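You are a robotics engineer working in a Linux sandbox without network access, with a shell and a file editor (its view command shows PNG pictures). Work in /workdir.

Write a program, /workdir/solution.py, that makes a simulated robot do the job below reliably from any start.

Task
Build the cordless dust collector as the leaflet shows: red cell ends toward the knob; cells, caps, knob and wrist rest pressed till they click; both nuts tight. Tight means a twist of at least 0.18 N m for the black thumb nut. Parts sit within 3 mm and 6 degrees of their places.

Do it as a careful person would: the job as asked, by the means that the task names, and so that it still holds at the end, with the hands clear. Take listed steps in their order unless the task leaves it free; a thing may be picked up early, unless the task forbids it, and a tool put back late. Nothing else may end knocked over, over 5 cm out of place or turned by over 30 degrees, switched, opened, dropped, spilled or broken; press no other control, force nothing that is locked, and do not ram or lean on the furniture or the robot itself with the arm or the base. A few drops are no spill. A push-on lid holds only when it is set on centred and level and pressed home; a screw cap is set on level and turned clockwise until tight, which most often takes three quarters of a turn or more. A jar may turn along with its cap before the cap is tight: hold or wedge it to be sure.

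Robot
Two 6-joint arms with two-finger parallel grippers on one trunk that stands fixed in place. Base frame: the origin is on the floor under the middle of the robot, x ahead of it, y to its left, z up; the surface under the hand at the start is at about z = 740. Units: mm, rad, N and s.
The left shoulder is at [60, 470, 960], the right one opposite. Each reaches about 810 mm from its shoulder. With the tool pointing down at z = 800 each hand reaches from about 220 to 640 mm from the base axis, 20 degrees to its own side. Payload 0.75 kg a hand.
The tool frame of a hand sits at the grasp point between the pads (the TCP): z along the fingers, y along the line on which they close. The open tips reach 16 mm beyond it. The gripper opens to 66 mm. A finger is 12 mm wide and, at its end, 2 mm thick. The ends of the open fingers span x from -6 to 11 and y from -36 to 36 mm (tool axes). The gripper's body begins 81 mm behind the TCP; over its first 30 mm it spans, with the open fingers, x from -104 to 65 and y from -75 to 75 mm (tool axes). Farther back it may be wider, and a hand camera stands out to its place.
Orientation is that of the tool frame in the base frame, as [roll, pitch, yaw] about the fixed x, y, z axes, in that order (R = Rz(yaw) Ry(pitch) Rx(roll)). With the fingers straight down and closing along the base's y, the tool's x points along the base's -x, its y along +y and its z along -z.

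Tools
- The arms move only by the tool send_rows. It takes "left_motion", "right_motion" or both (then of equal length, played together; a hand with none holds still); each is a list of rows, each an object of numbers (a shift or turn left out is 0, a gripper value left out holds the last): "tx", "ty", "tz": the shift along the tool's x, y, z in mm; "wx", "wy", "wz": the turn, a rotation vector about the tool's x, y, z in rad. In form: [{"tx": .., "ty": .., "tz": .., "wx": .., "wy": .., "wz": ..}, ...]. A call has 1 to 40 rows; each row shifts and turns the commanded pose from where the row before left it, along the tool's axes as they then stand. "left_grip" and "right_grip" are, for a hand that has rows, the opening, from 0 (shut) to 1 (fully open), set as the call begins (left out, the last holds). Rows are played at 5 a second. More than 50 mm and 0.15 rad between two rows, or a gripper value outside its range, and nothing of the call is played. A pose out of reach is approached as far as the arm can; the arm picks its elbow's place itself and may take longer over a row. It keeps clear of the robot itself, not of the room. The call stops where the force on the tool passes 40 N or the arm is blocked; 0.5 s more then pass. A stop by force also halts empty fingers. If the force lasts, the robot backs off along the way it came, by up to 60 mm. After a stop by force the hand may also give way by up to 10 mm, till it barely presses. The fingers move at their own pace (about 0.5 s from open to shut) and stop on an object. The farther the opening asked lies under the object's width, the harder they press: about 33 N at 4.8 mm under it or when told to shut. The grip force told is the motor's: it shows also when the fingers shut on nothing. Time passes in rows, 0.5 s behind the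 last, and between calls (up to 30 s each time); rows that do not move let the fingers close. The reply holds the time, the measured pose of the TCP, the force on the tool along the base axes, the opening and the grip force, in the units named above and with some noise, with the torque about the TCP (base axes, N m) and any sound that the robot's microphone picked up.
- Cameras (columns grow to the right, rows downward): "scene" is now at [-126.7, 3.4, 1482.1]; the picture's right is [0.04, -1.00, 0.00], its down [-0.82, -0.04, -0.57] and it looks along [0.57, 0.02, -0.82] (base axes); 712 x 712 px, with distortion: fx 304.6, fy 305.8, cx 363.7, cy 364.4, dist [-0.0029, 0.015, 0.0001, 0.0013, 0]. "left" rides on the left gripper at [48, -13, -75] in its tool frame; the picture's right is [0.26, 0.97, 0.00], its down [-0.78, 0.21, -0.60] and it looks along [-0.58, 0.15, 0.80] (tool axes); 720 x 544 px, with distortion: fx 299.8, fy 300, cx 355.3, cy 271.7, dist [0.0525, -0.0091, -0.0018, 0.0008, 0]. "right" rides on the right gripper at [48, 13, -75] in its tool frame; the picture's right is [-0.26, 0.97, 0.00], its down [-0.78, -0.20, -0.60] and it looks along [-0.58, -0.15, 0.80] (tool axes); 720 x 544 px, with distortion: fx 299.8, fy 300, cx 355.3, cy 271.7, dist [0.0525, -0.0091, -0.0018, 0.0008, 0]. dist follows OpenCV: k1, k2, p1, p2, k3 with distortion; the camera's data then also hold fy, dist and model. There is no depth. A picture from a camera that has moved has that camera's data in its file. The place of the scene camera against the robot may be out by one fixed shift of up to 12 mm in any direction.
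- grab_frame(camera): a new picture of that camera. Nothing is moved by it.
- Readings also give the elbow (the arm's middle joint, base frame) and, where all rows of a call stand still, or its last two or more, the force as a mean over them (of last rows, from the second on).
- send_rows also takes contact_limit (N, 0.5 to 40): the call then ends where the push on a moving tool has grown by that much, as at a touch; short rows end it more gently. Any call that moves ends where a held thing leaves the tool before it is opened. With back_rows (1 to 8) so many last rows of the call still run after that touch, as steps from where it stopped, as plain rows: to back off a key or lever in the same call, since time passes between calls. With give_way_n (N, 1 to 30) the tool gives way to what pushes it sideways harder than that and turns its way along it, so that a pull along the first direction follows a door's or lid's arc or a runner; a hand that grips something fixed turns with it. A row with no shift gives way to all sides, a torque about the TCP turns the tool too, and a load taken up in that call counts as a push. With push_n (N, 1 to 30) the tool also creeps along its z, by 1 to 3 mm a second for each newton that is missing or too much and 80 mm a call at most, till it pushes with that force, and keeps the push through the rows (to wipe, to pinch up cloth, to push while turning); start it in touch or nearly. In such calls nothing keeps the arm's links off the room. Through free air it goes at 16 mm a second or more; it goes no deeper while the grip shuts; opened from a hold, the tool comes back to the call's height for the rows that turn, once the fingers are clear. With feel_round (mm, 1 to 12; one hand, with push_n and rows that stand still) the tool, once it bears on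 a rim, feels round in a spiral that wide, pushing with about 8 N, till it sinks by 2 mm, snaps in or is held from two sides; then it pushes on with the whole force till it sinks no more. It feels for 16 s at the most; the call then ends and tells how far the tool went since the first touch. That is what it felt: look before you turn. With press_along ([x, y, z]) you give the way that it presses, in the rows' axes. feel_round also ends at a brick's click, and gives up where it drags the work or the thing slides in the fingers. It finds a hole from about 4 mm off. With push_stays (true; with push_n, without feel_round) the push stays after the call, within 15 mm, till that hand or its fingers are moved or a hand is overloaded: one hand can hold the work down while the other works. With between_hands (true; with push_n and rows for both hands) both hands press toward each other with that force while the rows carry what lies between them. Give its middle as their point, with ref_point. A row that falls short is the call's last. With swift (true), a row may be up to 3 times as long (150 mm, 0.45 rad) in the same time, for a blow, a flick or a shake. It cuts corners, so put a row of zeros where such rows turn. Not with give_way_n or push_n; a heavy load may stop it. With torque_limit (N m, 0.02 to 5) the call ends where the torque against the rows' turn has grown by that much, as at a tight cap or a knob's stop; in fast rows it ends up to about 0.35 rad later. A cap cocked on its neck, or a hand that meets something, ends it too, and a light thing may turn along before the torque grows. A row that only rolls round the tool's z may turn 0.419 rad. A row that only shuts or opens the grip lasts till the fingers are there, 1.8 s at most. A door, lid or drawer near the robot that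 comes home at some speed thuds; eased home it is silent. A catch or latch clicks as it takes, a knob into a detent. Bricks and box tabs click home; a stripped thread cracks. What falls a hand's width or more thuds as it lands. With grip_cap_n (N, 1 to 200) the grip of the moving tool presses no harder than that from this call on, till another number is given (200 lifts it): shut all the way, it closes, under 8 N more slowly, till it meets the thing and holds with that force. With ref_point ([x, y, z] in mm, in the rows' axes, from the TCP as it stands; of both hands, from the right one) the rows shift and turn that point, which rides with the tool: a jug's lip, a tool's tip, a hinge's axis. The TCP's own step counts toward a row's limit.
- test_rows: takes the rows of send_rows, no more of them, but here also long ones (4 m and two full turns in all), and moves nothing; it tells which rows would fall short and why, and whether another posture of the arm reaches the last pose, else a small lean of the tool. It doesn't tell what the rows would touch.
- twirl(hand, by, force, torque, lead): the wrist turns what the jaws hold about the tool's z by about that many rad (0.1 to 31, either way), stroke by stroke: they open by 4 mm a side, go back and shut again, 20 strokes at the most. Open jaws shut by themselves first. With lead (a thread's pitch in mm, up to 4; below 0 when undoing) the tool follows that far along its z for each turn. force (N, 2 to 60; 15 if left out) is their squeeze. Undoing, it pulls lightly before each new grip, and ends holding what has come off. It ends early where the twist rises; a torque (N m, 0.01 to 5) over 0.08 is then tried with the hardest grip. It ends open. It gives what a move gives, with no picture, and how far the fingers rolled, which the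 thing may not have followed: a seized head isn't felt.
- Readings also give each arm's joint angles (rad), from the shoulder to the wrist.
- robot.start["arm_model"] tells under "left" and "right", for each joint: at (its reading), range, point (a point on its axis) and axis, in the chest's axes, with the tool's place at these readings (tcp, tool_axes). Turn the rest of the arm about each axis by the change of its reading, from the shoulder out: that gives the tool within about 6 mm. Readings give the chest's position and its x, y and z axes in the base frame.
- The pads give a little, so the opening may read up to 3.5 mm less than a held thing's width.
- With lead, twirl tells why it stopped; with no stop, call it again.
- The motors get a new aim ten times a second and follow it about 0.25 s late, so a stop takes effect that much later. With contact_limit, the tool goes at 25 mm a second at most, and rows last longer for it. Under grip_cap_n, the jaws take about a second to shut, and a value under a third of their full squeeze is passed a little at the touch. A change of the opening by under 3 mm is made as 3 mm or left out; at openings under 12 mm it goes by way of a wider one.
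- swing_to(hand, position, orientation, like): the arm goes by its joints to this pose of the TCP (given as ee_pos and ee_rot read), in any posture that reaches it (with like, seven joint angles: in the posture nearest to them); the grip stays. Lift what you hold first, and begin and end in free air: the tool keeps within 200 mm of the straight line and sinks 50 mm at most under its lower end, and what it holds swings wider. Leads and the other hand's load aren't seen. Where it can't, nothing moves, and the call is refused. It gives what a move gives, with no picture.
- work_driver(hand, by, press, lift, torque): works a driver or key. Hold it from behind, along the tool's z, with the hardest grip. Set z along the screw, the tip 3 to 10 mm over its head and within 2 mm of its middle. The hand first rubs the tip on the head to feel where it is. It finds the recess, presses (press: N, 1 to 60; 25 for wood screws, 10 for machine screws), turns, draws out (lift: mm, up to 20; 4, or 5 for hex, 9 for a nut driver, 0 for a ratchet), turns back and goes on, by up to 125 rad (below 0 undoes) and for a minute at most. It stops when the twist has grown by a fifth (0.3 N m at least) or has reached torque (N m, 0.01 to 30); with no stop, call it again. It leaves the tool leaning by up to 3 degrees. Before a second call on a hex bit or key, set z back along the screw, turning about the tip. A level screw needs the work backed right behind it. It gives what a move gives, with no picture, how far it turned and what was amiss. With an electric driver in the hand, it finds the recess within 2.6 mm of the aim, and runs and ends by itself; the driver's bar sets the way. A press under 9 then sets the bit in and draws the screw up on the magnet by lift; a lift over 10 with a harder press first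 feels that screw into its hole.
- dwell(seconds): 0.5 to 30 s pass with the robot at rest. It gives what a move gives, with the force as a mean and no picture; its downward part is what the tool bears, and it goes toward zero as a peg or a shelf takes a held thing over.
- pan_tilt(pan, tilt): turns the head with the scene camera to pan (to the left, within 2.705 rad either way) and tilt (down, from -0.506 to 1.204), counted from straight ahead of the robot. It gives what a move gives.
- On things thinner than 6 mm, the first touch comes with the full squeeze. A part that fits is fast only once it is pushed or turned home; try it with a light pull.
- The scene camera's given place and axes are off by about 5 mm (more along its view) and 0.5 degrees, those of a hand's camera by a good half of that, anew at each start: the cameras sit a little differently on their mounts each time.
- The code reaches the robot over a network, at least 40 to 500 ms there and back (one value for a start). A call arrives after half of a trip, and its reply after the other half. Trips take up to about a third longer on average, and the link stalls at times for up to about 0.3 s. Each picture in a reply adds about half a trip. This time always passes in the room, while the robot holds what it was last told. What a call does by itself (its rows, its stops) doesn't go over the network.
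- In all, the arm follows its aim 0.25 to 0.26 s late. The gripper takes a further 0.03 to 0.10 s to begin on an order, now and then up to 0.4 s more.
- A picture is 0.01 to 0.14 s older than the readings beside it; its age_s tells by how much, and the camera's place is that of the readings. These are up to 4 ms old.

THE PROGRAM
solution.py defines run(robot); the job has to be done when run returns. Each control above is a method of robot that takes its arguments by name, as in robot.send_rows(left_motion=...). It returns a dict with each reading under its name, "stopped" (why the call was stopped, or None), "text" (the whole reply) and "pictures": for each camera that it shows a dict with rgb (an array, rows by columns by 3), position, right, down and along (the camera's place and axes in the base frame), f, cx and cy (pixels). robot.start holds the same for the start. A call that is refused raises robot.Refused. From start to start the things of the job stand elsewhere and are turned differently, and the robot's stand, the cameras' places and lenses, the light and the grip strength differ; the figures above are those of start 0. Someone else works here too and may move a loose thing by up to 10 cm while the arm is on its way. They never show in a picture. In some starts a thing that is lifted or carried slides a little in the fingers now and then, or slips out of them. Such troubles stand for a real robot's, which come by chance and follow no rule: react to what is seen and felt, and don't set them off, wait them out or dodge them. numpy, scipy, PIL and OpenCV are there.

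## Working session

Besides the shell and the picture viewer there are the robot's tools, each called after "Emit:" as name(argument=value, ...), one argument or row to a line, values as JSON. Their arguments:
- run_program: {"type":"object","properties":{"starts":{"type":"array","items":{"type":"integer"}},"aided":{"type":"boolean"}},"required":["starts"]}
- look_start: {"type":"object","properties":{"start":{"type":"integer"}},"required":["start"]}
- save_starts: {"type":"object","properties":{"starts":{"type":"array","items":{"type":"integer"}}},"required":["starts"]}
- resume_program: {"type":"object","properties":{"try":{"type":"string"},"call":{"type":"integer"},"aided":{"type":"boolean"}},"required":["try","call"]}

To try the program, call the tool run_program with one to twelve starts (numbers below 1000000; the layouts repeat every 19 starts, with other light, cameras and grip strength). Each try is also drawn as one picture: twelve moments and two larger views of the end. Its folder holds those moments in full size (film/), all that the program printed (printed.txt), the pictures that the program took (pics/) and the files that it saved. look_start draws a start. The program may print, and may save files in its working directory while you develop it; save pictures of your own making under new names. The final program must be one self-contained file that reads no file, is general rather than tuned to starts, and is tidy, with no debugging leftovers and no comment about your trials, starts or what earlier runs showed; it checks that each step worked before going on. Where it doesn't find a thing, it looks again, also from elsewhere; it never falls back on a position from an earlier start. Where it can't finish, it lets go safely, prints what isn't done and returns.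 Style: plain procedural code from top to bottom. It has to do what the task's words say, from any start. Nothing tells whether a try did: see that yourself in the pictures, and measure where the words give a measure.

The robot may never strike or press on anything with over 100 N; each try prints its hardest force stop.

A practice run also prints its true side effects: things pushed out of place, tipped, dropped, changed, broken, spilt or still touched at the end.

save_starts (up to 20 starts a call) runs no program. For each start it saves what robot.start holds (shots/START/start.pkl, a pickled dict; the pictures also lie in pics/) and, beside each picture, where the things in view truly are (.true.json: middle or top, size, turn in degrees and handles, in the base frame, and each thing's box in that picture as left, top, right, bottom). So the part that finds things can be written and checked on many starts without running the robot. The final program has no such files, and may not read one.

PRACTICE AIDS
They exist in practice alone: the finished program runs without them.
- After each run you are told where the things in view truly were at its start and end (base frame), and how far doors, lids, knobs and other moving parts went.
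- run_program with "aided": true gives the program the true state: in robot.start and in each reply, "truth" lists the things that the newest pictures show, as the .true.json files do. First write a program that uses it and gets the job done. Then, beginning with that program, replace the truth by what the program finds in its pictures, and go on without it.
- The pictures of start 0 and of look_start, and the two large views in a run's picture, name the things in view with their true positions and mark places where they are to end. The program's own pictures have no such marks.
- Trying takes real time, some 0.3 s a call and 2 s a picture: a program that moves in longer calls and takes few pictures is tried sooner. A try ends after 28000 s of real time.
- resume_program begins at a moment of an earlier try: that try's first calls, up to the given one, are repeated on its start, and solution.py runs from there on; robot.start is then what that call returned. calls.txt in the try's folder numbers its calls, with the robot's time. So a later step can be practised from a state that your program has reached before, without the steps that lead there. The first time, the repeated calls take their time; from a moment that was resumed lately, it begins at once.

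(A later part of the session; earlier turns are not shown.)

```bash
cd /workdir; cat src/d_*.py src/e_*.py
```

```text
# ---------------------------------------------------------------- pictures

# The hand cameras in the tool's axes as drawn; the fingertips in their pictures tell where they truly sit.
MOUNT = {'left': pose_of([48.1, -12.74, -74.6, -0.5434, -0.4187, 1.2638]),
         'right': pose_of([48.47, 12.92, -74.94, -0.4481, -0.5827, 1.7585])}

# Weights of red, green and blue that come out higher on a colour than on what lies around it, and the least that counts.
TINT = {'dark': (-0.33, -0.34, -0.33, -255), 'hole': (-0.33, -0.34, -0.33, -255), 'white': (-1, 0, 1, -255), 'red': (0.8, -0.8, 0, 0),
        'orange': (0.8, 0, -0.8, 0), 'green': (-0.9, 1.5, -0.6, 0), 'mint': (-1.3, 2.3, -1, 0), 'pink': (1.6, -2.4, 0.8, 0),
        'blue': (-1, 0, 1, 0), 'face': (0, 0, 0, 0), 'steel': (0, 0, 0, 0), 'grey': (0, 0, 0, 0)}

things = []


def project(view, points):
    """Pixels of points given in the camera's axes."""
    depth = np.maximum(points[..., 2], 1e-3)
    x, y = points[..., 0] / depth, points[..., 1] / depth
    k1, k2, p1, p2, k3 = view['dist']
    r2 = np.minimum(x * x + y * y, 3.0)
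    bulge = 1 + r2 * (k1 + r2 * (k2 + r2 * k3))
    return np.stack([view['f'] * (x * bulge + 2 * p1 * x * y + p2 * (r2 + 2 * x * x)) + view['cx'],
                     view['fy'] * (y * bulge + p1 * (r2 + 2 * y * y) + 2 * p2 * x * y) + view['cy']], -1)


def pixels(view, points):
    return project(view, apply(inv(view['camera']), points))


def sample(image, spots, outside=None):
    border = dict(borderMode=cv2.BORDER_REPLICATE) if outside is None else dict(borderValue=outside)
    return cv2.remap(image, spots.astype(np.float32), None, cv2.INTER_LINEAR, **border)


def finger_mask(view, mount, opening):
    mask = np.zeros(view['rgb'].shape[:2], np.uint8)
    for side in (-1, 1):
        for piece in (FINGER, FINGER_ROOT):
            points = apply(inv(mount), finger_points(piece, opening, side))
            points = np.vstack([points + (other - points) * t for other in points for t in (0, 0.25, 0.5)])
            spots = project(view, points[points[:, 2] > 3]).clip(-3000, 3000)
            cv2.fillConvexPoly(mask, cv2.convexHull(spots.astype(np.int32)), 1)
    return cv2.dilate(mask, np.ones((9, 9)))


def view_of(picture, hand=None):
    """A picture with its camera's true pose and a mask over the fingers."""
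    view = dict(picture, hand=hand, camera=at(*picture['position']))
    u, _, vt = np.linalg.svd(np.array([picture['right'], picture['down'], picture['along']]).T)
    view['camera'][:3, :3] = u @ vt
    view['smooth'] = cv2.GaussianBlur(picture['rgb'].astype(np.float32), (0, 0), 0.6)
    view['mask'] = np.zeros(picture['rgb'].shape[:2], np.uint8)
    if hand:
        arm = arms[hand]
        read = forward(hand, arm['q'])
        crept = joints_for(hand, at(*(picture['position'] - (read @ MOUNT[hand])[:3, 3])) @ read)
        arm['q'] = arm['q'] if crept is None else crept
        view.update(q=arm['q'], camera=tool(hand) @ arm['mount'], mask=finger_mask(view, arm['mount'], arm['opening']))
    return view


def look(robot, camera):
    return view_of(robot.grab_frame(camera=camera)['pictures'][camera], camera if camera in HANDS else None)


def finger_edges(view, mount):
    """Pixels along three sharp edges of each open finger, and the outward directions there."""
    points, along, signs = [], [], []
    for side in (1, -1):
        corners = finger_points(FINGER, FULL_OPENING, side)
        for a, b, shares, sign in ((0, 4, np.linspace(0.03, 0.9, 14), -1), (0, 1, np.linspace(0.2, 0.8, 6), 1),
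                                   (2, 5, np.linspace(0.03, 0.6, 14), 1)):
            points += [corners[a] + (corners[b] - corners[a]) * t for t in shares]
            along += [(corners[b] - corners[a]) * 0.01 * sign * side] * len(shares)
    spots = project(view, apply(inv(mount), points))
    way = project(view, apply(inv(mount), np.add(points, along))) - spots
    return np.array(points), spots, np.c_[way[:, 1], -way[:, 0]] / norm(way)[:, None]


def find_mount(view, hand):
    """Where a hand's camera sits, from its picture of the open fingers; also the share of edges that agree."""
    light = view['rgb'].max(2).astype(np.float32)
    points, _, outward = finger_edges(view, MOUNT[hand])
    steps = np.arange(-9, 9.1, 0.75)
    shifts = np.array(np.meshgrid(steps, steps, steps)).reshape(3, -1).T
    spots = project(view, apply(inv(MOUNT[hand]), points - shifts[:, None]))
    soft = cv2.GaussianBlur(light, (0, 0), 1.5)
    rise = sample(soft, spots + 4 * outward) - sample(soft, spots - 4 * outward)
    found = np.r_[shifts[rise.clip(0, 60).mean(1).argmax()], 0, 0, 0]

    def mount(v):
        return at(*v[:3]) @ MOUNT[hand] @ pose_of(np.r_[0, 0, 0, v[3:]])

    for width in (10, 6, 4, 3, 2):
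        _, spots, outward = finger_edges(view, mount(found))
        steps = np.arange(-width - 1, width + 1.01, 0.25)
        profile = sample(cv2.GaussianBlur(light, (0, 0), 0.7), spots[:, None] + outward[:, None] * steps[:, None])
        rise = profile[:, 8:] - profile[:, :-8]
        edge, clear = spots + outward * steps[4:-4][rise.argmax(1), None], rise.max(1) > 30

        def errors(v):
            miss = ((finger_edges(view, mount(v))[1] - edge) * outward).sum(1) * clear
            return np.r_[miss, v[:3] / 12, v[3:] / 0.02]

        fitted = least_squares(errors, found, loss='cauchy', f_scale=width / 4, x_scale=[1, 1, 1, 0.01, 0.01, 0.01])
        found = fitted.x
    return mount(found), np.mean(clear & (abs(fitted.fun[:-6]) < 1))


def first_hit(shape, origin, rays):
    """Along each ray, the distance to the nearest solid (in ray lengths) and that solid's number."""
    nearest, which = np.full(len(rays), np.inf), np.full(len(rays), -1)
    units = rays / norm(rays)[:, None]
    for number, piece in enumerate(shape):
        to_centre = piece['centre'] - origin
        near = np.nonzero(to_centre @ to_centre - (units @ to_centre) ** 2 < piece['radius'] ** 2)[0]
        if len(near):
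            slope = rays[near] @ piece['planes'][:, :3].T + 1e-12
            cut = -(piece['planes'][:, :3] @ origin + piece['planes'][:, 3]) / slope
            enter, leave = np.where(slope < 0, cut, -np.inf).max(1), np.where(slope > 0, cut, np.inf).min(1)
            hit = (enter < leave) & (enter > 0) & (enter < nearest[near])
            nearest[near[hit]], which[near[hit]] = enter[hit], number
    return nearest, which


def colour_seen(thing, pose, origin, points):
    """The colour that the model of the scene shows toward each point, and whether it is the thing's own."""
    nearest, colour, own = np.full(len(points), np.inf), np.full(len(points), '', 'U8'), np.zeros(len(points), bool)
    for other, place in [(thing, pose)] + [(t, t['pose']) for t in things if t is not thing and t['pose'] is not None]:
        shape = SHAPES[other['kind']]
        eye = apply(inv(place), origin)
        distance, which = first_hit(shape, eye, apply(inv(place), points) - eye)
        closer = distance < nearest
        nearest[closer], own[closer] = distance[closer], other is thing
        colour[closer] = np.array([piece['colour'] for piece in shape])[which[closer]]
    return colour, own, nearest


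def outline(view, thing, pose, gap=5.0, masked=True):
    """Points on the visible outlines of a thing's colours, with their pixels and the outward directions there."""
    to_camera = inv(view['camera']) @ pose
    eye = inv(to_camera)[:3, 3]
    ends, bulge, colour = [], [], []
    for piece in SHAPES[thing['kind']]:
        if piece['traced']:
            facing = piece['sides'][..., :3] @ eye + piece['sides'][..., 3] > 0
            rim = facing[:, 0] != facing[:, 1]
            ends.append(piece['ends'][rim])
            bulge.append(piece['sides'][rim, :, :3].sum(1))
            colour += [piece['colour']] * rim.sum()
    ends, bulge, colour = np.vstack(ends), np.vstack(bulge), np.array(colour)
    along = ends[:, 1] - ends[:, 0]
    middle = ends.mean(1) - eye
    length = np.minimum(norm(np.cross(along, middle)) / norm(middle) ** 2 * view['f'] / gap, 50)
    marks = np.arange(0.5, length.sum())
    edge = np.searchsorted(np.cumsum(length), marks)
    points = ends[edge, 1] - along[edge] * ((np.cumsum(length)[edge] - marks) / length[edge])[:, None]
    out = np.cross(points - eye, along[edge])
    out *= (np.sign((out * bulge[edge]).sum(1)) * norm(points - eye) / view['f'] / (norm(out) + 1e-9))[:, None]
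    local = apply(to_camera, points)
    spots = project(view, local)
    keep = (local[:, 2] > 20) & (norm(local[:, :2]) < 1.7 * local[:, 2])
    if masked and len(spots):
        keep &= sample(view['mask'], spots[None], outside=9)[0] == 0
    points, out, spots, colour, along = points[keep], out[keep], spots[keep], colour[edge][keep], along[edge][keep]
    probes = apply(pose, np.vstack([points - 0.1 * out, points - 1.3 * out, points + 1.3 * out]))
    seen, own, reach = [np.reshape(a, (3, -1)) for a in colour_seen(thing, pose, view['camera'][:3, 3], probes)]
    keep = own[0] & (reach[0] > 0.93) & (seen[0] == colour) & (seen[1] == colour) & (seen[2] != colour)
    way = project(view, apply(to_camera, points + 0.1 * along / norm(along)[:, None])) - spots
    normal = np.c_[-way[:, 1], way[:, 0]] / (norm(way)[:, None] + 1e-12)
    normal *= np.sign((normal * (project(view, apply(to_camera, points + out)) - spots)).sum(1))[:, None]
    tint = np.array([TINT[c] for c in colour[keep]], np.float32).reshape(-1, 4)
    return dict(points=points[keep], spots=spots[keep], normal=normal[keep], tint=tint, colour=colour[keep])


def contrast(inside, outside, tint):
    """How much more the inside has of a tint than the outside; without a tint, how much they differ at all."""
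    within, beyond = [np.maximum((side * tint[..., :3]).sum(-1), tint[..., 3]) for side in (inside, outside)]
    tinted = np.where(tint.any(-1), within - beyond, norm(inside - outside) * 0.6)
    return tinted / (np.maximum(inside.mean(-1), outside.mean(-1)) + 30)


def scan(view, thing, poses, blur):
    """The one among many poses at which the thing's outline agrees best with the picture."""
    poses = np.array(poses)
    edges = outline(view, thing, poses[len(poses) // 2], gap=8, masked=False)
    if len(edges['points']) < 6:
        return poses[len(poses) // 2]
    pick = slice(None, None, len(edges['points']) // 300 + 1)
    to_camera = inv(view['camera']) @ poses
    spots = project(view, edges['points'][pick] @ to_camera[:, :3, :3].transpose(0, 2, 1) + to_camera[:, None, :3, 3])
    soft, reach = cv2.GaussianBlur(view['smooth'], (0, 0), blur), edges['normal'][pick] * (1 + blur)
    agree = contrast(sample(soft, spots - reach), sample(soft, spots + reach), edges['tint'][pick]).clip(0, 0.25)
    shown = sample(view['mask'], spots, outside=9) == 0
    return poses[((agree * shown).sum(1) / np.maximum(shown.sum(1), 0.7 * shown[len(poses) // 2].sum() + 1)).argmax()]


def find_edges(view, edges, width):
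    """How far out along its normal each outline point's edge lies in the picture, and whether there is one."""
    steps = np.arange(-width - 1.5, width + 1.51, 0.5)
    spots = edges['spots'][:, None] + edges['normal'][:, None] * steps[:, None]
    profile = cv2.remap(view['smooth'], spots.astype(np.float32), None, cv2.INTER_CUBIC, borderMode=cv2.BORDER_REPLICATE)
    tint, steps = edges['tint'][:, None], steps[2:-2]
    change = profile[:, :-4] - profile[:, 4:]
    sharp = np.where(tint.any(-1), (change * tint[..., :3]).sum(-1), norm(change))
    strength = contrast(profile[:, :-4], profile[:, 4:], tint)
    peak = (sharp[:, 1:-1] >= sharp[:, :-2]) & (sharp[:, 1:-1] > sharp[:, 2:])
    peak &= sample(view['mask'], spots[:, 3:-3], outside=9) == 0
    worth = peak * strength[:, 1:-1].clip(0, 0.3) * np.exp(-0.5 * (steps[1:-1] / (1.2 * width)) ** 2)
    row, best = np.arange(len(worth)), worth.argmax(1) + 1
    before, top, after = sharp[row, best - 1], sharp[row, best], sharp[row, best + 1]
    offset = steps[best] + 0.25 * np.clip((before - after) / (before - 2 * top + after - 1e-9), -2, 2)
    return offset, worth.max(1) > 0.045


def fit(view, thing, pose, doubt, widths=(8, 5, 3, 2), axes=np.eye(4)):
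    """Refine a pose, doubted by so much along and about some axes on the thing, until its outline lies on the edges.

    Returns the pose with the share and the number of outline points that agree.
    """
    prior, doubt = pose, np.array(doubt, float)
    for width in widths:
        edges = outline(view, thing, pose)
        if len(edges['points']) < 8:
            return dict(pose=prior, share=0.0, count=0)
        offset, clear = find_edges(view, edges, width)
        points, normal = apply(inv(axes), edges['points']), edges['normal']
        target = edges['spots'] + normal * offset[:, None]
        for _ in range(4):
            to_camera = inv(view['camera']) @ pose @ axes
            nudged = [points] + [points + 0.01 * e for e in np.eye(3)] + [points + 1e-4 * np.cross(e, points) for e in np.eye(3)]
            miss = ((project(view, apply(to_camera, nudged)) - target) * normal).sum(-1)
            slopes = (miss[1:] - miss[0]).T / np.repeat([0.01, 1e-4], 3)
            weight = clear / (1 + (miss[0] / (0.25 * width)) ** 2) / (0.4 * width) ** 2
            firmness = slopes.T @ (slopes * weight[:, None])
            pull = slopes.T @ (weight * miss[0]) + vector_of(inv(prior @ axes) @ pose @ axes) / doubt ** 2
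            pose = pose @ axes @ pose_of(-np.linalg.solve(firmness + np.diag(doubt ** -2), pull)) @ inv(axes)
        agree = clear & (abs(miss[0]) < 1.2)
    return dict(pose=pose_of(vector_of(pose)), share=agree.mean(), count=agree.sum())


# ---------------------------------------------------------------- finding things roughly, in a picture laid flat on the table

CELL = 2.0
WOOD = np.array([214, 190, 150])
MAP_X, MAP_Y = np.meshgrid(np.arange(190, 840, CELL), np.arange(-640, 680, CELL), indexing='ij')

room = {}

# Red over green and green over blue, in percent of the brightness, and how widely these spread.
HUES = {'orange': (40, 32, 14), 'green': (-35, 26, 20), 'red': (62, -1, 26), 'mint': (-17, 6, 10), 'pink': (13, -3, 7),
        'blue': (-26, -28, 24), 'wood': (11, 19.5, 9), 'plain': (1, 2, 13)}

# Per kind: the height it is seen at, the turn after which it repeats (0: round), the least score, and its patches as
# (look, weight, x, y, half length, half width, breadth if only a rim).
PATTERNS = {
    'base': (20, 2 * PI, 0.5, [('white', 0.8, 0, -10, 138, 14, 0), ('white', 0.4, 0, 0, 142, 87, 8), ('white', -0.7, 0, 0, 165, 110, 10)]
             + [('white', -0.25, x, y, 22, 22, 8) for x, y in SHAFTS]
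             + [('white', -0.1, MIDDLE + k * 115.9, CELL_ROW, 5, 20, 0) for k in (-1, 1)]),
    'housing': (43, PI, 0.35, [('mint', 1, 0, 0, 124, 60, 0), ('mint', -0.7, 0, 0, 150, 92, 16)]),
    'rest': (44, PI, 0.3, [('pink', 1, 0, 0, 116, 24, 0), ('pink', -1, 0, 0, 140, 50, 14)]),
    'tray': (9, PI, 0.25, [('warm', -1, 0, 0, 166, 133, 8), ('warm', 1, 0, 0, 177, 144, 8)]),
    'filter': (22, PI, 0.12, [('blue', 1, 0, 0, 103, 39, 7), ('blue', 0.2, 0, 0, 20, 6, 0), ('blue', -0.7, 0, 0, 120, 56, 10),
                              ('blue', -0.5, 0, 0, 88, 24, 8)]),
    'grille': (14, PI, 0.35, [(name, 0.25, 0, y, 100, 17, 0) for y in (-20, 20) for name in ('slots', 'dark')]
               + [('slots', -0.3, 0, 0, 124, 56, 16), ('dark', -0.3, 0, 0, 134, 54, 10)]),
    'rotor': (6, 0, 0.4, [('dark', 0.4, 0, 0, 14, 14, 0), ('dark', 0.6, 0, 0, 26, 26, 10), ('dark', -1, 0, 0, 46, 46, 8)]),
    'cell': (13, 2 * PI, 0.4, [('green', 1, -5, 0, 25, 6, 0), ('red', 0.6, 28, 0, 4, 6, 0), ('green', -1, 0, 0, 42, 22, 8)]),
    'cap': (11, 0, 0.25, [('orange', 1, 0, 0, 6, 6, 0), ('orange', -1, 0, 0, 20, 20, 6)]),
    'knob': (14, 0, 0.25, [('mint', 1, 0, 0, 8, 8, 0), ('mint', -1, 0, 0, 26, 26, 7)]),
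    'nut': (9, 0, 0.4, [('dark', 1, 0, 0, 11, 11, 0), ('dark', -1, 0, 0, 26, 26, 6)])}


def balanced(view):
    """A view with its colours evened out, so that the table top looks the same in any light."""
    spots = pixels(view, np.dstack([MAP_X, MAP_Y, 0 * MAP_X + TABLE]))[::6, ::6]
    colours = sample(view['smooth'], spots)[(sample(view['mask'], spots, outside=9) == 0) & room['bare'][::6, ::6]]
    colours = colours[colours.mean(1) > 100]
    if len(colours) < 30:
        return view
    order = np.argsort((colours[:, 0] - colours[:, 2]) / colours.mean(1))
    wood = np.median(colours[order[int(0.6 * len(order)):int(0.9 * len(order))]], 0)
    return dict(view, smooth=view['smooth'] * (WOOD / wood).astype(np.float32))


def looks_like(view, name):
    """How much each pixel has a certain look, from 0 to 1."""
    rgb = view['smooth']
    light = rgb.mean(2) / WOOD.mean()
    if name in HUES:
        u, v, spread = HUES[name]
        scale = 100 / (rgb.mean(2) + 10)
        miss = np.hypot(scale * (rgb[..., 0] - rgb[..., 1]) - u, scale * (rgb[..., 1] - rgb[..., 2]) - v)
        return np.clip(1.6 - miss / spread, 0, 1) * np.clip((light - (0.72 if name == 'wood' else 0.3)) / 0.13, 0, 1)
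    if name == 'warm':
        return np.clip((rgb[..., 0] - rgb[..., 2]) / (rgb.mean(2) + 10) / 0.1 - 1.8, 0, 1) + 0.5 * looks_like(view, 'mint')
    if name == 'white':
        return np.clip((rgb[..., 2] / WOOD.mean() - 0.8) / 0.2, 0, 1) * looks_like(view, 'plain')
    if name == 'dark':
        return np.clip((0.9 - light) / 0.25, 0, 1) * np.clip(2 - np.ptp(rgb, axis=2) / 28, 0, 1)
    raw = view['rgb'].mean(2)
    grain = cv2.blur(abs(raw - cv2.blur(raw, (3, 3))) / (raw + 20), (3, 3))
    return np.clip(grain / 0.03 - 0.3, 0, 1) * np.clip((1 - cv2.blur(light, (3, 3))) / 0.15, 0, 1) * looks_like(view, 'plain')


def laid_flat(view, name, height):
    spots = pixels(view, np.dstack([MAP_X, MAP_Y, 0 * MAP_X + TABLE + height]))
    return sample((looks_like(view, name) * (view['mask'] == 0)).astype(np.float32), spots, outside=0)


def patch(x, y, half_x, half_y, rim, yaw, reach):
    """A patch of a pattern as a filter that averages over it; round where there is no yaw."""
    a, b = np.meshgrid(*[np.arange(-reach, reach + 1) * CELL] * 2, indexing='ij')
    if yaw is None:
        depth = half_x - np.hypot(a, b)
    else:
        c, s = np.cos(yaw), np.sin(yaw)
        depth = np.minimum(half_x - abs(c * a + s * b - x), half_y - abs(c * b - s * a - y))
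    cover = np.clip(depth / CELL + 0.5, 0, 1) * (np.clip((rim - depth) / CELL + 0.5, 0, 1) if rim else 1)
    return cover / cover.sum()


def cells_of(points):
    """Row and column in the map under each point."""
    spots = np.round((np.asarray(points)[..., :2] - [MAP_X[0, 0], MAP_Y[0, 0]]) / CELL).astype(np.int32)
    return spots[..., 0].clip(0, MAP_X.shape[0] - 1), spots[..., 1].clip(0, MAP_X.shape[1] - 1)


def paint(chart, points, value):
    return cv2.fillConvexPoly(chart, cv2.convexHull(np.stack(cells_of(points)[::-1], -1)), float(value))


def disc(radius):
    return cv2.getStructuringElement(cv2.MORPH_ELLIPSE, (2 * round(radius / CELL) + 1,) * 2)


def distance_from(area):
    return cv2.distanceTransform((~area).astype(np.uint8), cv2.DIST_L2, 5).clip(0, 1000) * CELL


def corners_of(thing):
    return apply(thing['pose'], np.vstack([piece['points'] for piece in SHAPES[thing['kind']]]))


def covered(solids, margin, eye=None):
    """The part of the map that some solids, given by their corners, stand on and hide from an eye."""
    chart = np.zeros(MAP_X.shape, np.uint8)
    for corners in solids:
        if eye is not None:
            corners = np.vstack([corners, eye + (corners - eye) * (TABLE - eye[2]) / (corners[:, 2:] - eye[2])])
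        paint(chart, corners, 1)
    return distance_from(chart > 0) <= margin


def spot(view, kind, taken, count):
    """The likeliest places (x, y, yaw) of a kind of thing, outside the taken part of the map and not sought in vain before."""
    height, period, least, patches = PATTERNS[kind]
    maps = {name: laid_flat(view, name, height) for name in {p[0] for p in patches}}
    reach = int(max(np.hypot(abs(p[2]) + p[4], abs(p[3]) + p[5]) for p in patches) / CELL) + 1
    best, best_yaw = np.full(MAP_X.shape, -9.0), np.zeros(MAP_X.shape)
    for yaw in np.arange(0, period, np.radians(4)) if period else [None]:
        score = sum(cv2.filter2D(flat, -1, sum(p[1] * patch(*p[2:], yaw, reach) for p in patches if p[0] == name),
                                 borderType=cv2.BORDER_CONSTANT) for name, flat in maps.items())
        for miss in room['misses']:
            if miss['kind'] == kind and (yaw is None or abs(wrap((yaw - yaw_of(miss['pose'])) * 2 * PI / period)) < 0.25):
                score[np.hypot(MAP_X - miss['pose'][0, 3], MAP_Y - miss['pose'][1, 3]) < 12] = -9
        best_yaw[score > best] = yaw or 0
        best = np.maximum(best, score)
    best[taken] = -9
    found = []
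    while len(found) < count and best.max() > least:
        i = np.unravel_index(best.argmax(), best.shape)
        found.append((MAP_X[i], MAP_Y[i], best_yaw[i]))
        best[covered([corners_of(dict(kind=kind, pose=at(MAP_X[i], MAP_Y[i]) @ rz(best_yaw[i])))], reach / 2)] = -9
    return found
```

```bash
cd /workdir; cat src/f_*.py src/g_*.py
```

```text
# ---------------------------------------------------------------- getting about, and calibrating the arms

CLEAR = TABLE + 150


def stance(x, y, z, heading, lean=0.0):
    """The tool pointing down, leaning toward its heading, with the camera on the side that faces away from it."""
    return at(x, y, z) @ rz(heading) @ ry(PI - lean)


def bearing(hand, point):
    return np.arctan2(point[1] - SHOULDER[hand][1], point[0] - SHOULDER[hand][0])


def raised(hand, pose, height):
    """Joint readings with the tool at least that high, drawn in toward the shoulder as far as needed."""
    pose, away = at(z=max(0, height - pose[2, 3])) @ pose, bearing(hand, pose[:3, 3])
    for draw in range(0, 200, 4):
        q = readings_for(hand, at(-draw * np.cos(away), -draw * np.sin(away)) @ pose, False)
        if q is not None and q[2] > LOWEST[2] + 0.1:
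            return q
    raise Trouble('a pose is out of reach')


def between(start, end):
    count = int(np.max(abs(end - start) / [0.06, 0.06, 0.08, 0.1, 0.1, 0.13])) + 1
    return [start + (end - start) * i / count for i in range(1, count + 1)]


def rise(robot, hand, height=CLEAR, **options):
    """Go straight up to a height, and make sure of the commanded pose there."""
    arm, pose = arms[hand], tool(hand)
    if pose[2, 3] < height - 12:
        follow(robot, hand, [raised(hand, pose, z) for z in np.linspace(pose[2, 3], height, int((height - pose[2, 3]) / 25) + 2)[1:]],
               **options)
    if not arm['synced']:
        swing(robot, hand, arm['q'])


def level_way(hand, start, end):
    """Joint readings between two postures, on which the tool turns about the upright, so that what it holds stays level."""
    first, steps = tool(hand, start), between(start, end)
    change, wound = tool(hand, end) @ inv(first), SIDE[hand] * ((end - start)[0] - (end - start)[5])
    turn = wound + wrap(yaw_of(change) - wound)
    tilt, path = vector_of(rz(-turn) @ change) * [0, 0, 0, 1, 1, 1], [start]
    for i, q in enumerate(steps[:-1], 1):
        facing = rz(turn * i / len(steps)) @ pose_of(tilt * i / len(steps)) @ at(*-first[:3, 3]) @ first
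        path.append(readings_for(hand, at(*apply(tool(hand, q), [0, 0, -WRIST])) @ facing @ at(z=WRIST), False))
    return list(np.unwrap(path, axis=0)[1:].clip(LOWEST, HIGHEST)) + [end]


def safe_height(hand, pose):
    """How high the TCP has to be for the tool, and for what it holds, to pass over everything."""
    arm = arms[hand]
    if arm['holding'] is None:
        return CLEAR
    corners = corners_of(dict(arm['holding'], pose=pose @ arm['hold'])) - pose[:3, 3]
    return max(CLEAR, TABLE + PLATE + 100 + np.max(0.2 * norm(corners[:, :2]) - corners[:, 2]))


def travel(robot, hand, goal, **options):
    """Go up, over and down to a pose, with the other arm out of the way."""
    arm = arms[hand]
    end = readings_for(hand, goal, False)
    if end is None:
        raise Trouble('a pose is out of reach')
    for other in HANDS:
        if other != hand and not arms[other]['parked']:
            park(robot, other)
    rise(robot, hand, safe_height(hand, tool(hand)))
    arm['parked'] = False
    height = safe_height(hand, goal)
    path = [raised(hand, tool(hand, q), safe_height(hand, tool(hand, q))) for q in level_way(hand, arm['q'], raised(hand, goal, height))]
    drop = height - goal[2, 3]
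    if drop > 0:
        path += [raised(hand, goal, z) for z in np.linspace(height, goal[2, 3], int(drop / 25) + 2)[1:-1]]
    stopped = follow(robot, hand, path[:None if drop > 0 else -1] + [end.clip(LOWEST, HIGHEST)], **options)['stopped']
    if stopped:
        raise Trouble(f'the {hand} arm was stopped: {stopped}')


def park(robot, hand):
    """Fold an arm to its own side, out of the scene camera's view of the table."""
    arm = arms[hand]
    rise(robot, hand)
    rest = np.array([-0.45, -0.25, 1.85, 0, 1.54, np.clip(arm['q'][5], -1.6, 1.6)])
    follow(robot, hand, between(arm['q'], rest))
    arm['parked'] = True


def gaze(hand, point, height, roll, least_lean=0.0):
    """A pose of the tool, that high above a point, from which its camera sees the point well."""
    away = bearing(hand, point)
    for lean in np.arange(least_lean, 1.2, 0.05):
        pose = stance(*point, away, lean) @ rz(SIDE[hand] * roll) @ at(x=-15, z=-height / np.cos(lean))
        q = readings_for(hand, pose)
        if q is not None and q[2] > 0.55:
            return pose
    return None


def look_down(robot, point, height):
    """A view of a point from above, by the nearer hand that gets there; None if neither does."""
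    for hand in sorted(HANDS, key=lambda hand: norm(SHOULDER[hand] - point)):
        pose = gaze(hand, point, height, 0)
        if pose is not None:
            travel(robot, hand, pose, opening=FULL_OPENING)
            return look(robot, hand)
    return None


def calibrate(base, sightings):
    """Fit each arm's joint offsets, shoulder and camera mount, and the base's place, to what the cameras saw of the base."""
    doubt = np.r_[8, 8, 0.1, [0.025, 0.008, 0.012, 0.05, 0.035, 0.045, 4, 4, 2.5, 0.6, 0.4, 1.5, 0.007, 0.007, 0.007] * 2]
    first, start = {hand: arms[hand]['mount'] for hand in HANDS}, base['pose']

    def errors(scaled):
        v = scaled * doubt
        base['pose'] = at(v[0], v[1]) @ start @ rz(v[2])
        for hand, own in zip(HANDS, v[3:].reshape(2, -1)):
            arms[hand].update(offset=own[:6], shift=own[6:9], mount=at(*own[9:12]) @ first[hand] @ pose_of(np.r_[0, 0, 0, own[12:]]))
        misses = [vector_of(inv(tool(hand, q)) @ base['pose'] @ inv(arms[hand]['mount'] @ seen)) for hand, q, seen in sightings]
        return np.r_[np.ravel(misses / np.repeat([0.4, 0.002], 3)), scaled]

    return errors(least_squares(errors, np.zeros(len(doubt)), loss='soft_l1', f_scale=2.5).x)[:-len(doubt)].reshape(-1, 6)


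def learn_arms(robot, base):
    """Look at the base from several sides with each hand, and calibrate."""
    sightings = []
    for hand in HANDS:
        seen = 0
        for roll, height, lean, aside in ((0, 190, 0, 0), (-2.3, 150, 0.5, 40), (-1.1, 135, 0, -40), (1.1, 150, 0.45, -40),
                                          (2.4, 135, 0, 40), (0.5, 170, 0.3, 0), (-0.5, 170, 0.1, 0), (-1.7, 170, 0.2, 0)):
            pose = gaze(hand, apply(base['pose'], [aside, 0, 0]), height, roll, lean)
            if pose is None or seen == 5:
                continue
            travel(robot, hand, pose)
            view = look(robot, hand)
            turns = np.arange(-0.15, 0.151, 0.015)
            rough = scan(view, base, [view['camera'] @ pose_of([0, 0, 0, a, b, c]) @ inv(view['camera']) @ base['pose']
                                      for c in (-0.08, -0.04, 0, 0.04, 0.08) for a in turns for b in turns], 2)
            found = fit(view, base, rough, [15, 15, 15, 0.1, 0.1, 0.1], (16, 10, 6, 4, 3, 2))
            if found['share'] > 0.7 and found['count'] > 70:
                sightings.append((hand, view['q'], inv(view['camera']) @ found['pose']))
                seen += 1
        if seen < 3:
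            raise Trouble(f'the {hand} camera could not make out the base')
    return calibrate(base, sightings)


def wake(robot):
    for hand in HANDS:
        arms[hand] = dict(offset=np.zeros(6), shift=np.zeros(3), trim=np.zeros(6), mount=MOUNT[hand], synced=False,
                          parked=False, holding=None, clicked=False)
    note(robot.start)
    things.clear()
    SHAPES['base'] = base_shape()
    shares = {}
    for hand in HANDS:
        arms[hand]['mount'], shares[hand] = find_mount(view_of(robot.start['pictures'][hand], hand), hand)
    for hand in HANDS:
        park(robot, hand)
        if shares[hand] < 0.85:
            mount, share = find_mount(look(robot, hand), hand)
            arms[hand]['mount'] = mount if share > shares[hand] else arms[hand]['mount']


# ---------------------------------------------------------------- keeping track of the scene

COUNTS = {'base': 1, 'tray': 2, 'housing': 1, 'rest': 1, 'filter': 1, 'grille': 1, 'rotor': 3, 'cell': 3, 'cap': 3, 'knob': 1, 'nut': 2}
ROUND = ('rotor', 'cap', 'knob', 'nut')
SMALL = ROUND + ('cell',)
CLICKING = ('cap', 'cell', 'knob', 'rest')

# How far a thing's middle stays from whatever else has been found.
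ELBOW_ROOM = {'tray': 105, 'grille': 28, 'rotor': 14}
REACHES = [np.hypot(MAP_X - x, MAP_Y - y) for x, y, _ in SHOULDER.values()]

# Height of a thing's origin when it lies on the bare table, and when it lies in a tray.
LYING = {'tray': (0, 0), 'base': (PLATE, PLATE), 'cell': (8.8, 16), 'filter': (0, 12), 'grille': (0, 12)}

# Poses of a part that look much like its true one.
LOOKALIKES = dict.fromkeys(('rest', 'housing', 'grille'), [at(SLOT_PITCH * k) for k in range(-4, 5) if k])
LOOKALIKES['cell'] = [at(-13) @ rz(PI)]


def share_of(found):
    return found['share']


def every(kind):
    return [thing for thing in things if thing['kind'] == kind]


def free_seats(kind):
    filled = [seat for other, seat in every('base')[0].get('parts', []) if other == kind]
    return [seat for seat in SEATS[kind] if all(apart(seat, other) > 10 for other in filled)]


def forget(thing):
    things[:] = [other for other in things if other is not thing]


def build_in(thing, seat):
    """From now on a part counts as a piece of the base."""
    forget(thing)
    every('base')[0].setdefault('parts', []).append((thing['kind'], seat))
    SHAPES['base'] = SHAPES['base'] + [solid(apply(seat, piece['points']), piece['colour'], piece['traced'] and piece['colour'] != 'dark')
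                                       for piece in SHAPES[thing['kind']]]


def within(kind, point, half_x, half_y):
    return any(np.all(abs(apply(inv(thing['pose']), point)[:2]) < [half_x, half_y]) for thing in every(kind))


def aboard(thing):
    return thing['kind'] != 'base' and within('base', thing['pose'][:3, 3], 145, 90)


def move_base(pose):
    """The base is found at a new pose, and what lies on it has gone along."""
    base = every('base')[0]
    for thing in [thing for thing in things if aboard(thing)]:
        thing['pose'] = pose @ inv(base['pose']) @ thing['pose']
    base['pose'] = pose


def lying(kind, x, y, yaw):
    floor = TABLE + PLATE * within('base', [x, y, TABLE], 145, 90)
    return at(x, y, floor + LYING.get(kind, (0, 4))[within('tray', [x, y, TABLE], 165, 132)]) @ rz(yaw)


def scene_view(robot):
    for hand in HANDS:
        if not arms[hand]['parked']:
            park(robot, hand)
    view = look(robot, 'scene')
    return balanced(dict(view, camera=room['shift'] @ view['camera']))


def off_limits(kind, taken, margin):
    """Where a thing's middle is not looked for: near what is taken, out of reach, and on strange things that could pass for it."""
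    taken = taken | room['strange'] & (kind in SMALL + ('grille',))
    return (distance_from(taken) <= margin) | (np.minimum(*REACHES) > 770 - 1.2 * ELBOW_ROOM.get(kind, 0))


def find_missing(view, kinds):
    """Look for those things of some kinds whose place is not known."""
    for kind in kinds:
        missing = (len(free_seats(kind)) if kind in SEATS else COUNTS[kind]) - len(every(kind))
        if missing:
            taken = covered([corners_of(thing) for thing in things if thing['kind'] != 'tray'], 3, view['camera'][:3, 3])
            places = spot(view, kind, off_limits(kind, taken, ELBOW_ROOM.get(kind, 5)), missing)
            things.extend([dict(kind=kind, pose=lying(kind, *place)) for place in places])


def chart_table(view):
    """Note where the table is bare, and where something else than the job's things stands or the table ends."""
    wood = cv2.medianBlur(laid_flat(view, 'wood', 0), 5) > 0.5
    ours = covered(map(corners_of, things), 10, view['camera'][:3, 3])
    room['strange'] = distance_from(distance_from(wood | ours) > 45) <= 45
    room['edge'] = MAP_X[(wood.mean(1) > 0.5).argmax(), 0]
    room['strange'] |= MAP_X < room['edge']
    room['bare'] = wood & ~ours


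def relief(skip=()):
    """The height of what stands on each cell of the map; strange things are taken to rise steeply from their foot."""
    behind = room['strange'] & (MAP_X > room['edge'] + 200)
    heights = (TABLE + np.minimum(2.5 * distance_from(~behind), 220)).astype(np.float32)
    pieces = [apply(thing['pose'], piece['points']) for thing in things if not any(thing is t for t in skip)
              for piece in SHAPES[thing['kind']]]
    drawn = np.zeros_like(heights)
    for corners in sorted(pieces, key=lambda corners: corners[:, 2].max()):
        paint(drawn, corners, corners[:, 2].max())
    return np.maximum(heights, drawn)


def upright(pose, z):
    return at(*pose[:2, 3], z) @ rz(yaw_of(pose))


def restings(thing):
    """Ways in which a part may have come to lie at its place: on a seat, or level or aslant on what is there."""
    kind, flat = thing['kind'], upright(thing['pose'], 0)
    poses = [every('base')[0]['pose'] @ seat for seat in free_seats(kind)]
    poses = [pose for pose in poses if apart(pose, flat) < 30]
    floors = cv2.morphologyEx(relief([thing]), cv2.MORPH_OPEN, disc(10))[covered([corners_of(thing)], 4)]
    for floor in np.unique(np.percentile(floors, [5, 50, 95], method='nearest').round()):
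        for tilt in [np.eye(4)] + [rx(angle) for angle in (-0.4, -0.2, 0.2, 0.4)] + [ry(angle) for angle in (-0.3, -0.12, 0.12, 0.3)]:
            poses.append(at(z=floor - corners_of(dict(kind=kind, pose=flat @ tilt))[:, 2].min()) @ flat @ tilt)
    return poses


def occupied(thing, pose):
    """Whether a pose of a part lies in another one that is known, or in a bare motor, which looks like a rotor."""
    base, kind = every('base')[0], thing['kind']
    places = [other['pose'] for other in every(kind) if other is not thing and other.get('seen')]
    places += [base['pose'] @ seat for other, seat in base.get('parts', []) if other == kind]
    places += [base['pose'] @ at(*spot, -3) for spot in SHAFTS if kind == 'rotor']
    core = [(x, 0, 0) for x in (range(-24, 25, 8) if kind == 'cell' else [0])]
    return any(norm(apply(pose, core)[:, None] - apply(place, core)).min() < 11 for place in places)


def match(view, thing, prior, reach, doubt):
    """The best fit of a part within some reach of a pose."""
    kind, steps = thing['kind'], np.linspace(-reach, reach, 2 * int(reach / 1.5) + 1)
    turns = {'rotor': np.arange(-3, 4) * 0.128, 'cell': np.arange(-3, 4) * reach / 200}.get(
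        kind, [0] if kind in ROUND else np.arange(-2, 3) * reach / 600)
    rough = scan(view, thing, [at(x, y) @ turned for turned in [prior @ rz(turn) for turn in turns] for x in steps for y in steps], 1.5)
    found = fit(view, thing, rough, doubt, (8, 5, 3, 2) if kind in ROUND else (12, 8, 5, 3, 2))
    return dict(found, share=0.0) if occupied(thing, found['pose']) else found


def unconfused(view, thing, found, doubt):
    """A fit, or one of a pose that looks much the same, if that agrees clearly better."""
    twins = [fit(view, thing, found['pose'] @ twin, doubt) for twin in LOOKALIKES.get(thing['kind'], ())]
    return max([found] + [twin for twin in twins if twin['share'] > max(0.68, found['share'] + 0.03)], key=share_of)


def notice(view, thing, reach, fallen=False):
    """Update a loose part from a hand camera's view, if it shows within some reach of where it was thought."""
    kind = thing['kind']
    doubt = [4, 4, 3, 0.001, 0.12, 0.1] if kind == 'cell' else [4, 4, 1.5, 0.005, 0.005, 0.1]
    found = unconfused(view, thing, match(view, thing, thing['pose'], reach, doubt), doubt)
    if found['share'] < 0.75:
        doubt = [6, 6, 6, 0.001 if kind == 'cell' else 0.12, 0.12, 0.1]
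        others = [match(view, thing, pose, reach, doubt) for pose in [thing['pose']] + (restings(thing) if fallen else [])]
        other = unconfused(view, thing, max(others, key=lambda other: other['share'] * (other['count'] >= 12)), doubt)
        found = other if other['share'] > max(0.7 if other['count'] > 45 else 0.8, found['share'] + 0.15) else found
    seen = found['share'] > 0.6 and found['count'] >= 12
    if seen:
        thing.update(pose=found['pose'], seen=True)
    return seen


def notice_base(view, reach=20):
    """Update the base from a hand camera's view, searching within some reach of where it was."""
    base = every('base')[0]
    prior, steps = upright(base['pose'], TABLE + PLATE), np.linspace(-reach, reach, 15)
    doubt, widths = [3, 3, 1, 0.003, 0.003, 0.02], (8, 5, 3, 2)
    if len(outline(view, base, prior)['points']) < 70:
        move_base(fit(view, base, prior, np.divide(doubt, 4), (3, 2))['pose'])
        return
    found = fit(view, base, prior, doubt, widths)
    if found['share'] < 0.7:
        rough = scan(view, base, [at(x, y) @ prior @ rz(turn) for turn in steps / 120 for x in steps for y in steps], 2)
        other = fit(view, base, rough, doubt, widths)
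        found = other if other['share'] > max(0.6, found['share']) else found
    if found['share'] < 0.45:
        raise Trouble('the base is not where it was')
    move_base(found['pose'])


def trace_base(view):
    """Find the base again in the scene camera's view, with whatever has been built onto it."""
    base = every('base')[0]
    prior, steps = upright(base['pose'], TABLE + PLATE), np.arange(-125, 126, 5)
    roughs = [scan(view, base, [at(x, y) @ turned for x in steps for y in steps], 1.5)
              for turned in [prior @ rz(turn) for turn in np.arange(-9, 10) * 0.07]]
    found = max([fit(view, base, rough, [5, 5, 0.1, 0.001, 0.001, 0.05], (4, 3, 2)) for rough in roughs], key=lambda result: result['count'])
    move_base(found['pose'])


def survey_base(robot):
    """Look at the whole base with a free hand; if it has gone far, with the scene camera first."""
    base = every('base')[0]
    try:
        notice_base(look_down(robot, base['pose'][:3, 3], 190) or scene_view(robot), 25)
    except Trouble:
        trace_base(scene_view(robot))
        notice_base(look_down(robot, base['pose'][:3, 3], 170) or scene_view(robot), 25)


def confirm(robot, thing):
    """Have a good look at the place where a part may lie, and count on it if it is there."""
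    view = look_down(robot, thing['pose'][:3, 3], 150 if thing['kind'] in SMALL else 190)
    seen = view is not None and notice(view, thing, 20, fallen=True)
    (things if seen else room['misses']).append(thing)
    return seen


def search(robot, kind):
    """Look for a part of some kind: where it was lost, with the scene camera, and with the hands' cameras all over the table."""
    lost = [miss for miss in room['misses'] if miss['kind'] == kind][-1:]
    if lost and confirm(robot, dict(lost[0])):
        return
    colours = {piece['colour'] for piece in SHAPES[kind]} - {'face', 'hole'}
    alike = [apply(thing['pose'], piece['points']) for thing in things for piece in SHAPES[thing['kind']] if piece['colour'] in colours]
    sweep = [(room['edge'] + x, y * side) for side in (-1, 1) for x, y in ((110, 400), (330, 400), (330, 130), (110, 130))]
    for place in [miss['pose'][:2, 3] for miss in lost] + [None] + sweep:
        view = scene_view(robot) if place is None else look_down(robot, np.r_[place, TABLE], 230)
        if view is not None:
            for found in spot(balanced(view), kind, off_limits(kind, covered(alike, 3, view['camera'][:3, 3]), 2), 2):
                if confirm(robot, dict(kind=kind, pose=lying(kind, *found))):
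                    return
    room['misses'] = []
    things[:] = [thing for thing in things if thing['kind'] not in SEATS or aboard(thing)]
    find_missing(scene_view(robot), [other for other in COUNTS if other in SEATS])


def lose(thing):
    """Note that a part is not where it was thought to be."""
    forget(thing)
    room['misses'].append(thing)
    return Trouble(f'the {thing["kind"]} is not where it was')


def get_ready(robot):
    """Find the base, calibrate on it, and then find everything else."""
    room.update(shift=np.eye(4), bare=MAP_X > 0, strange=MAP_X < 0, misses=[])
    wake(robot)
    view = scene_view(robot)
    find_missing(view, ['base'])
    if not every('base'):
        raise Trouble('the base was not found')
    base = every('base')[0]
    rough = base['pose']
    learn_arms(robot, base)
    room['shift'] = at(*(base['pose'] - rough)[:2, 3])
    view = scene_view(robot)
    find_missing(view, ['tray', 'housing', 'rest', 'filter'])
    chart_table(view)
    find_missing(view, COUNTS)
```

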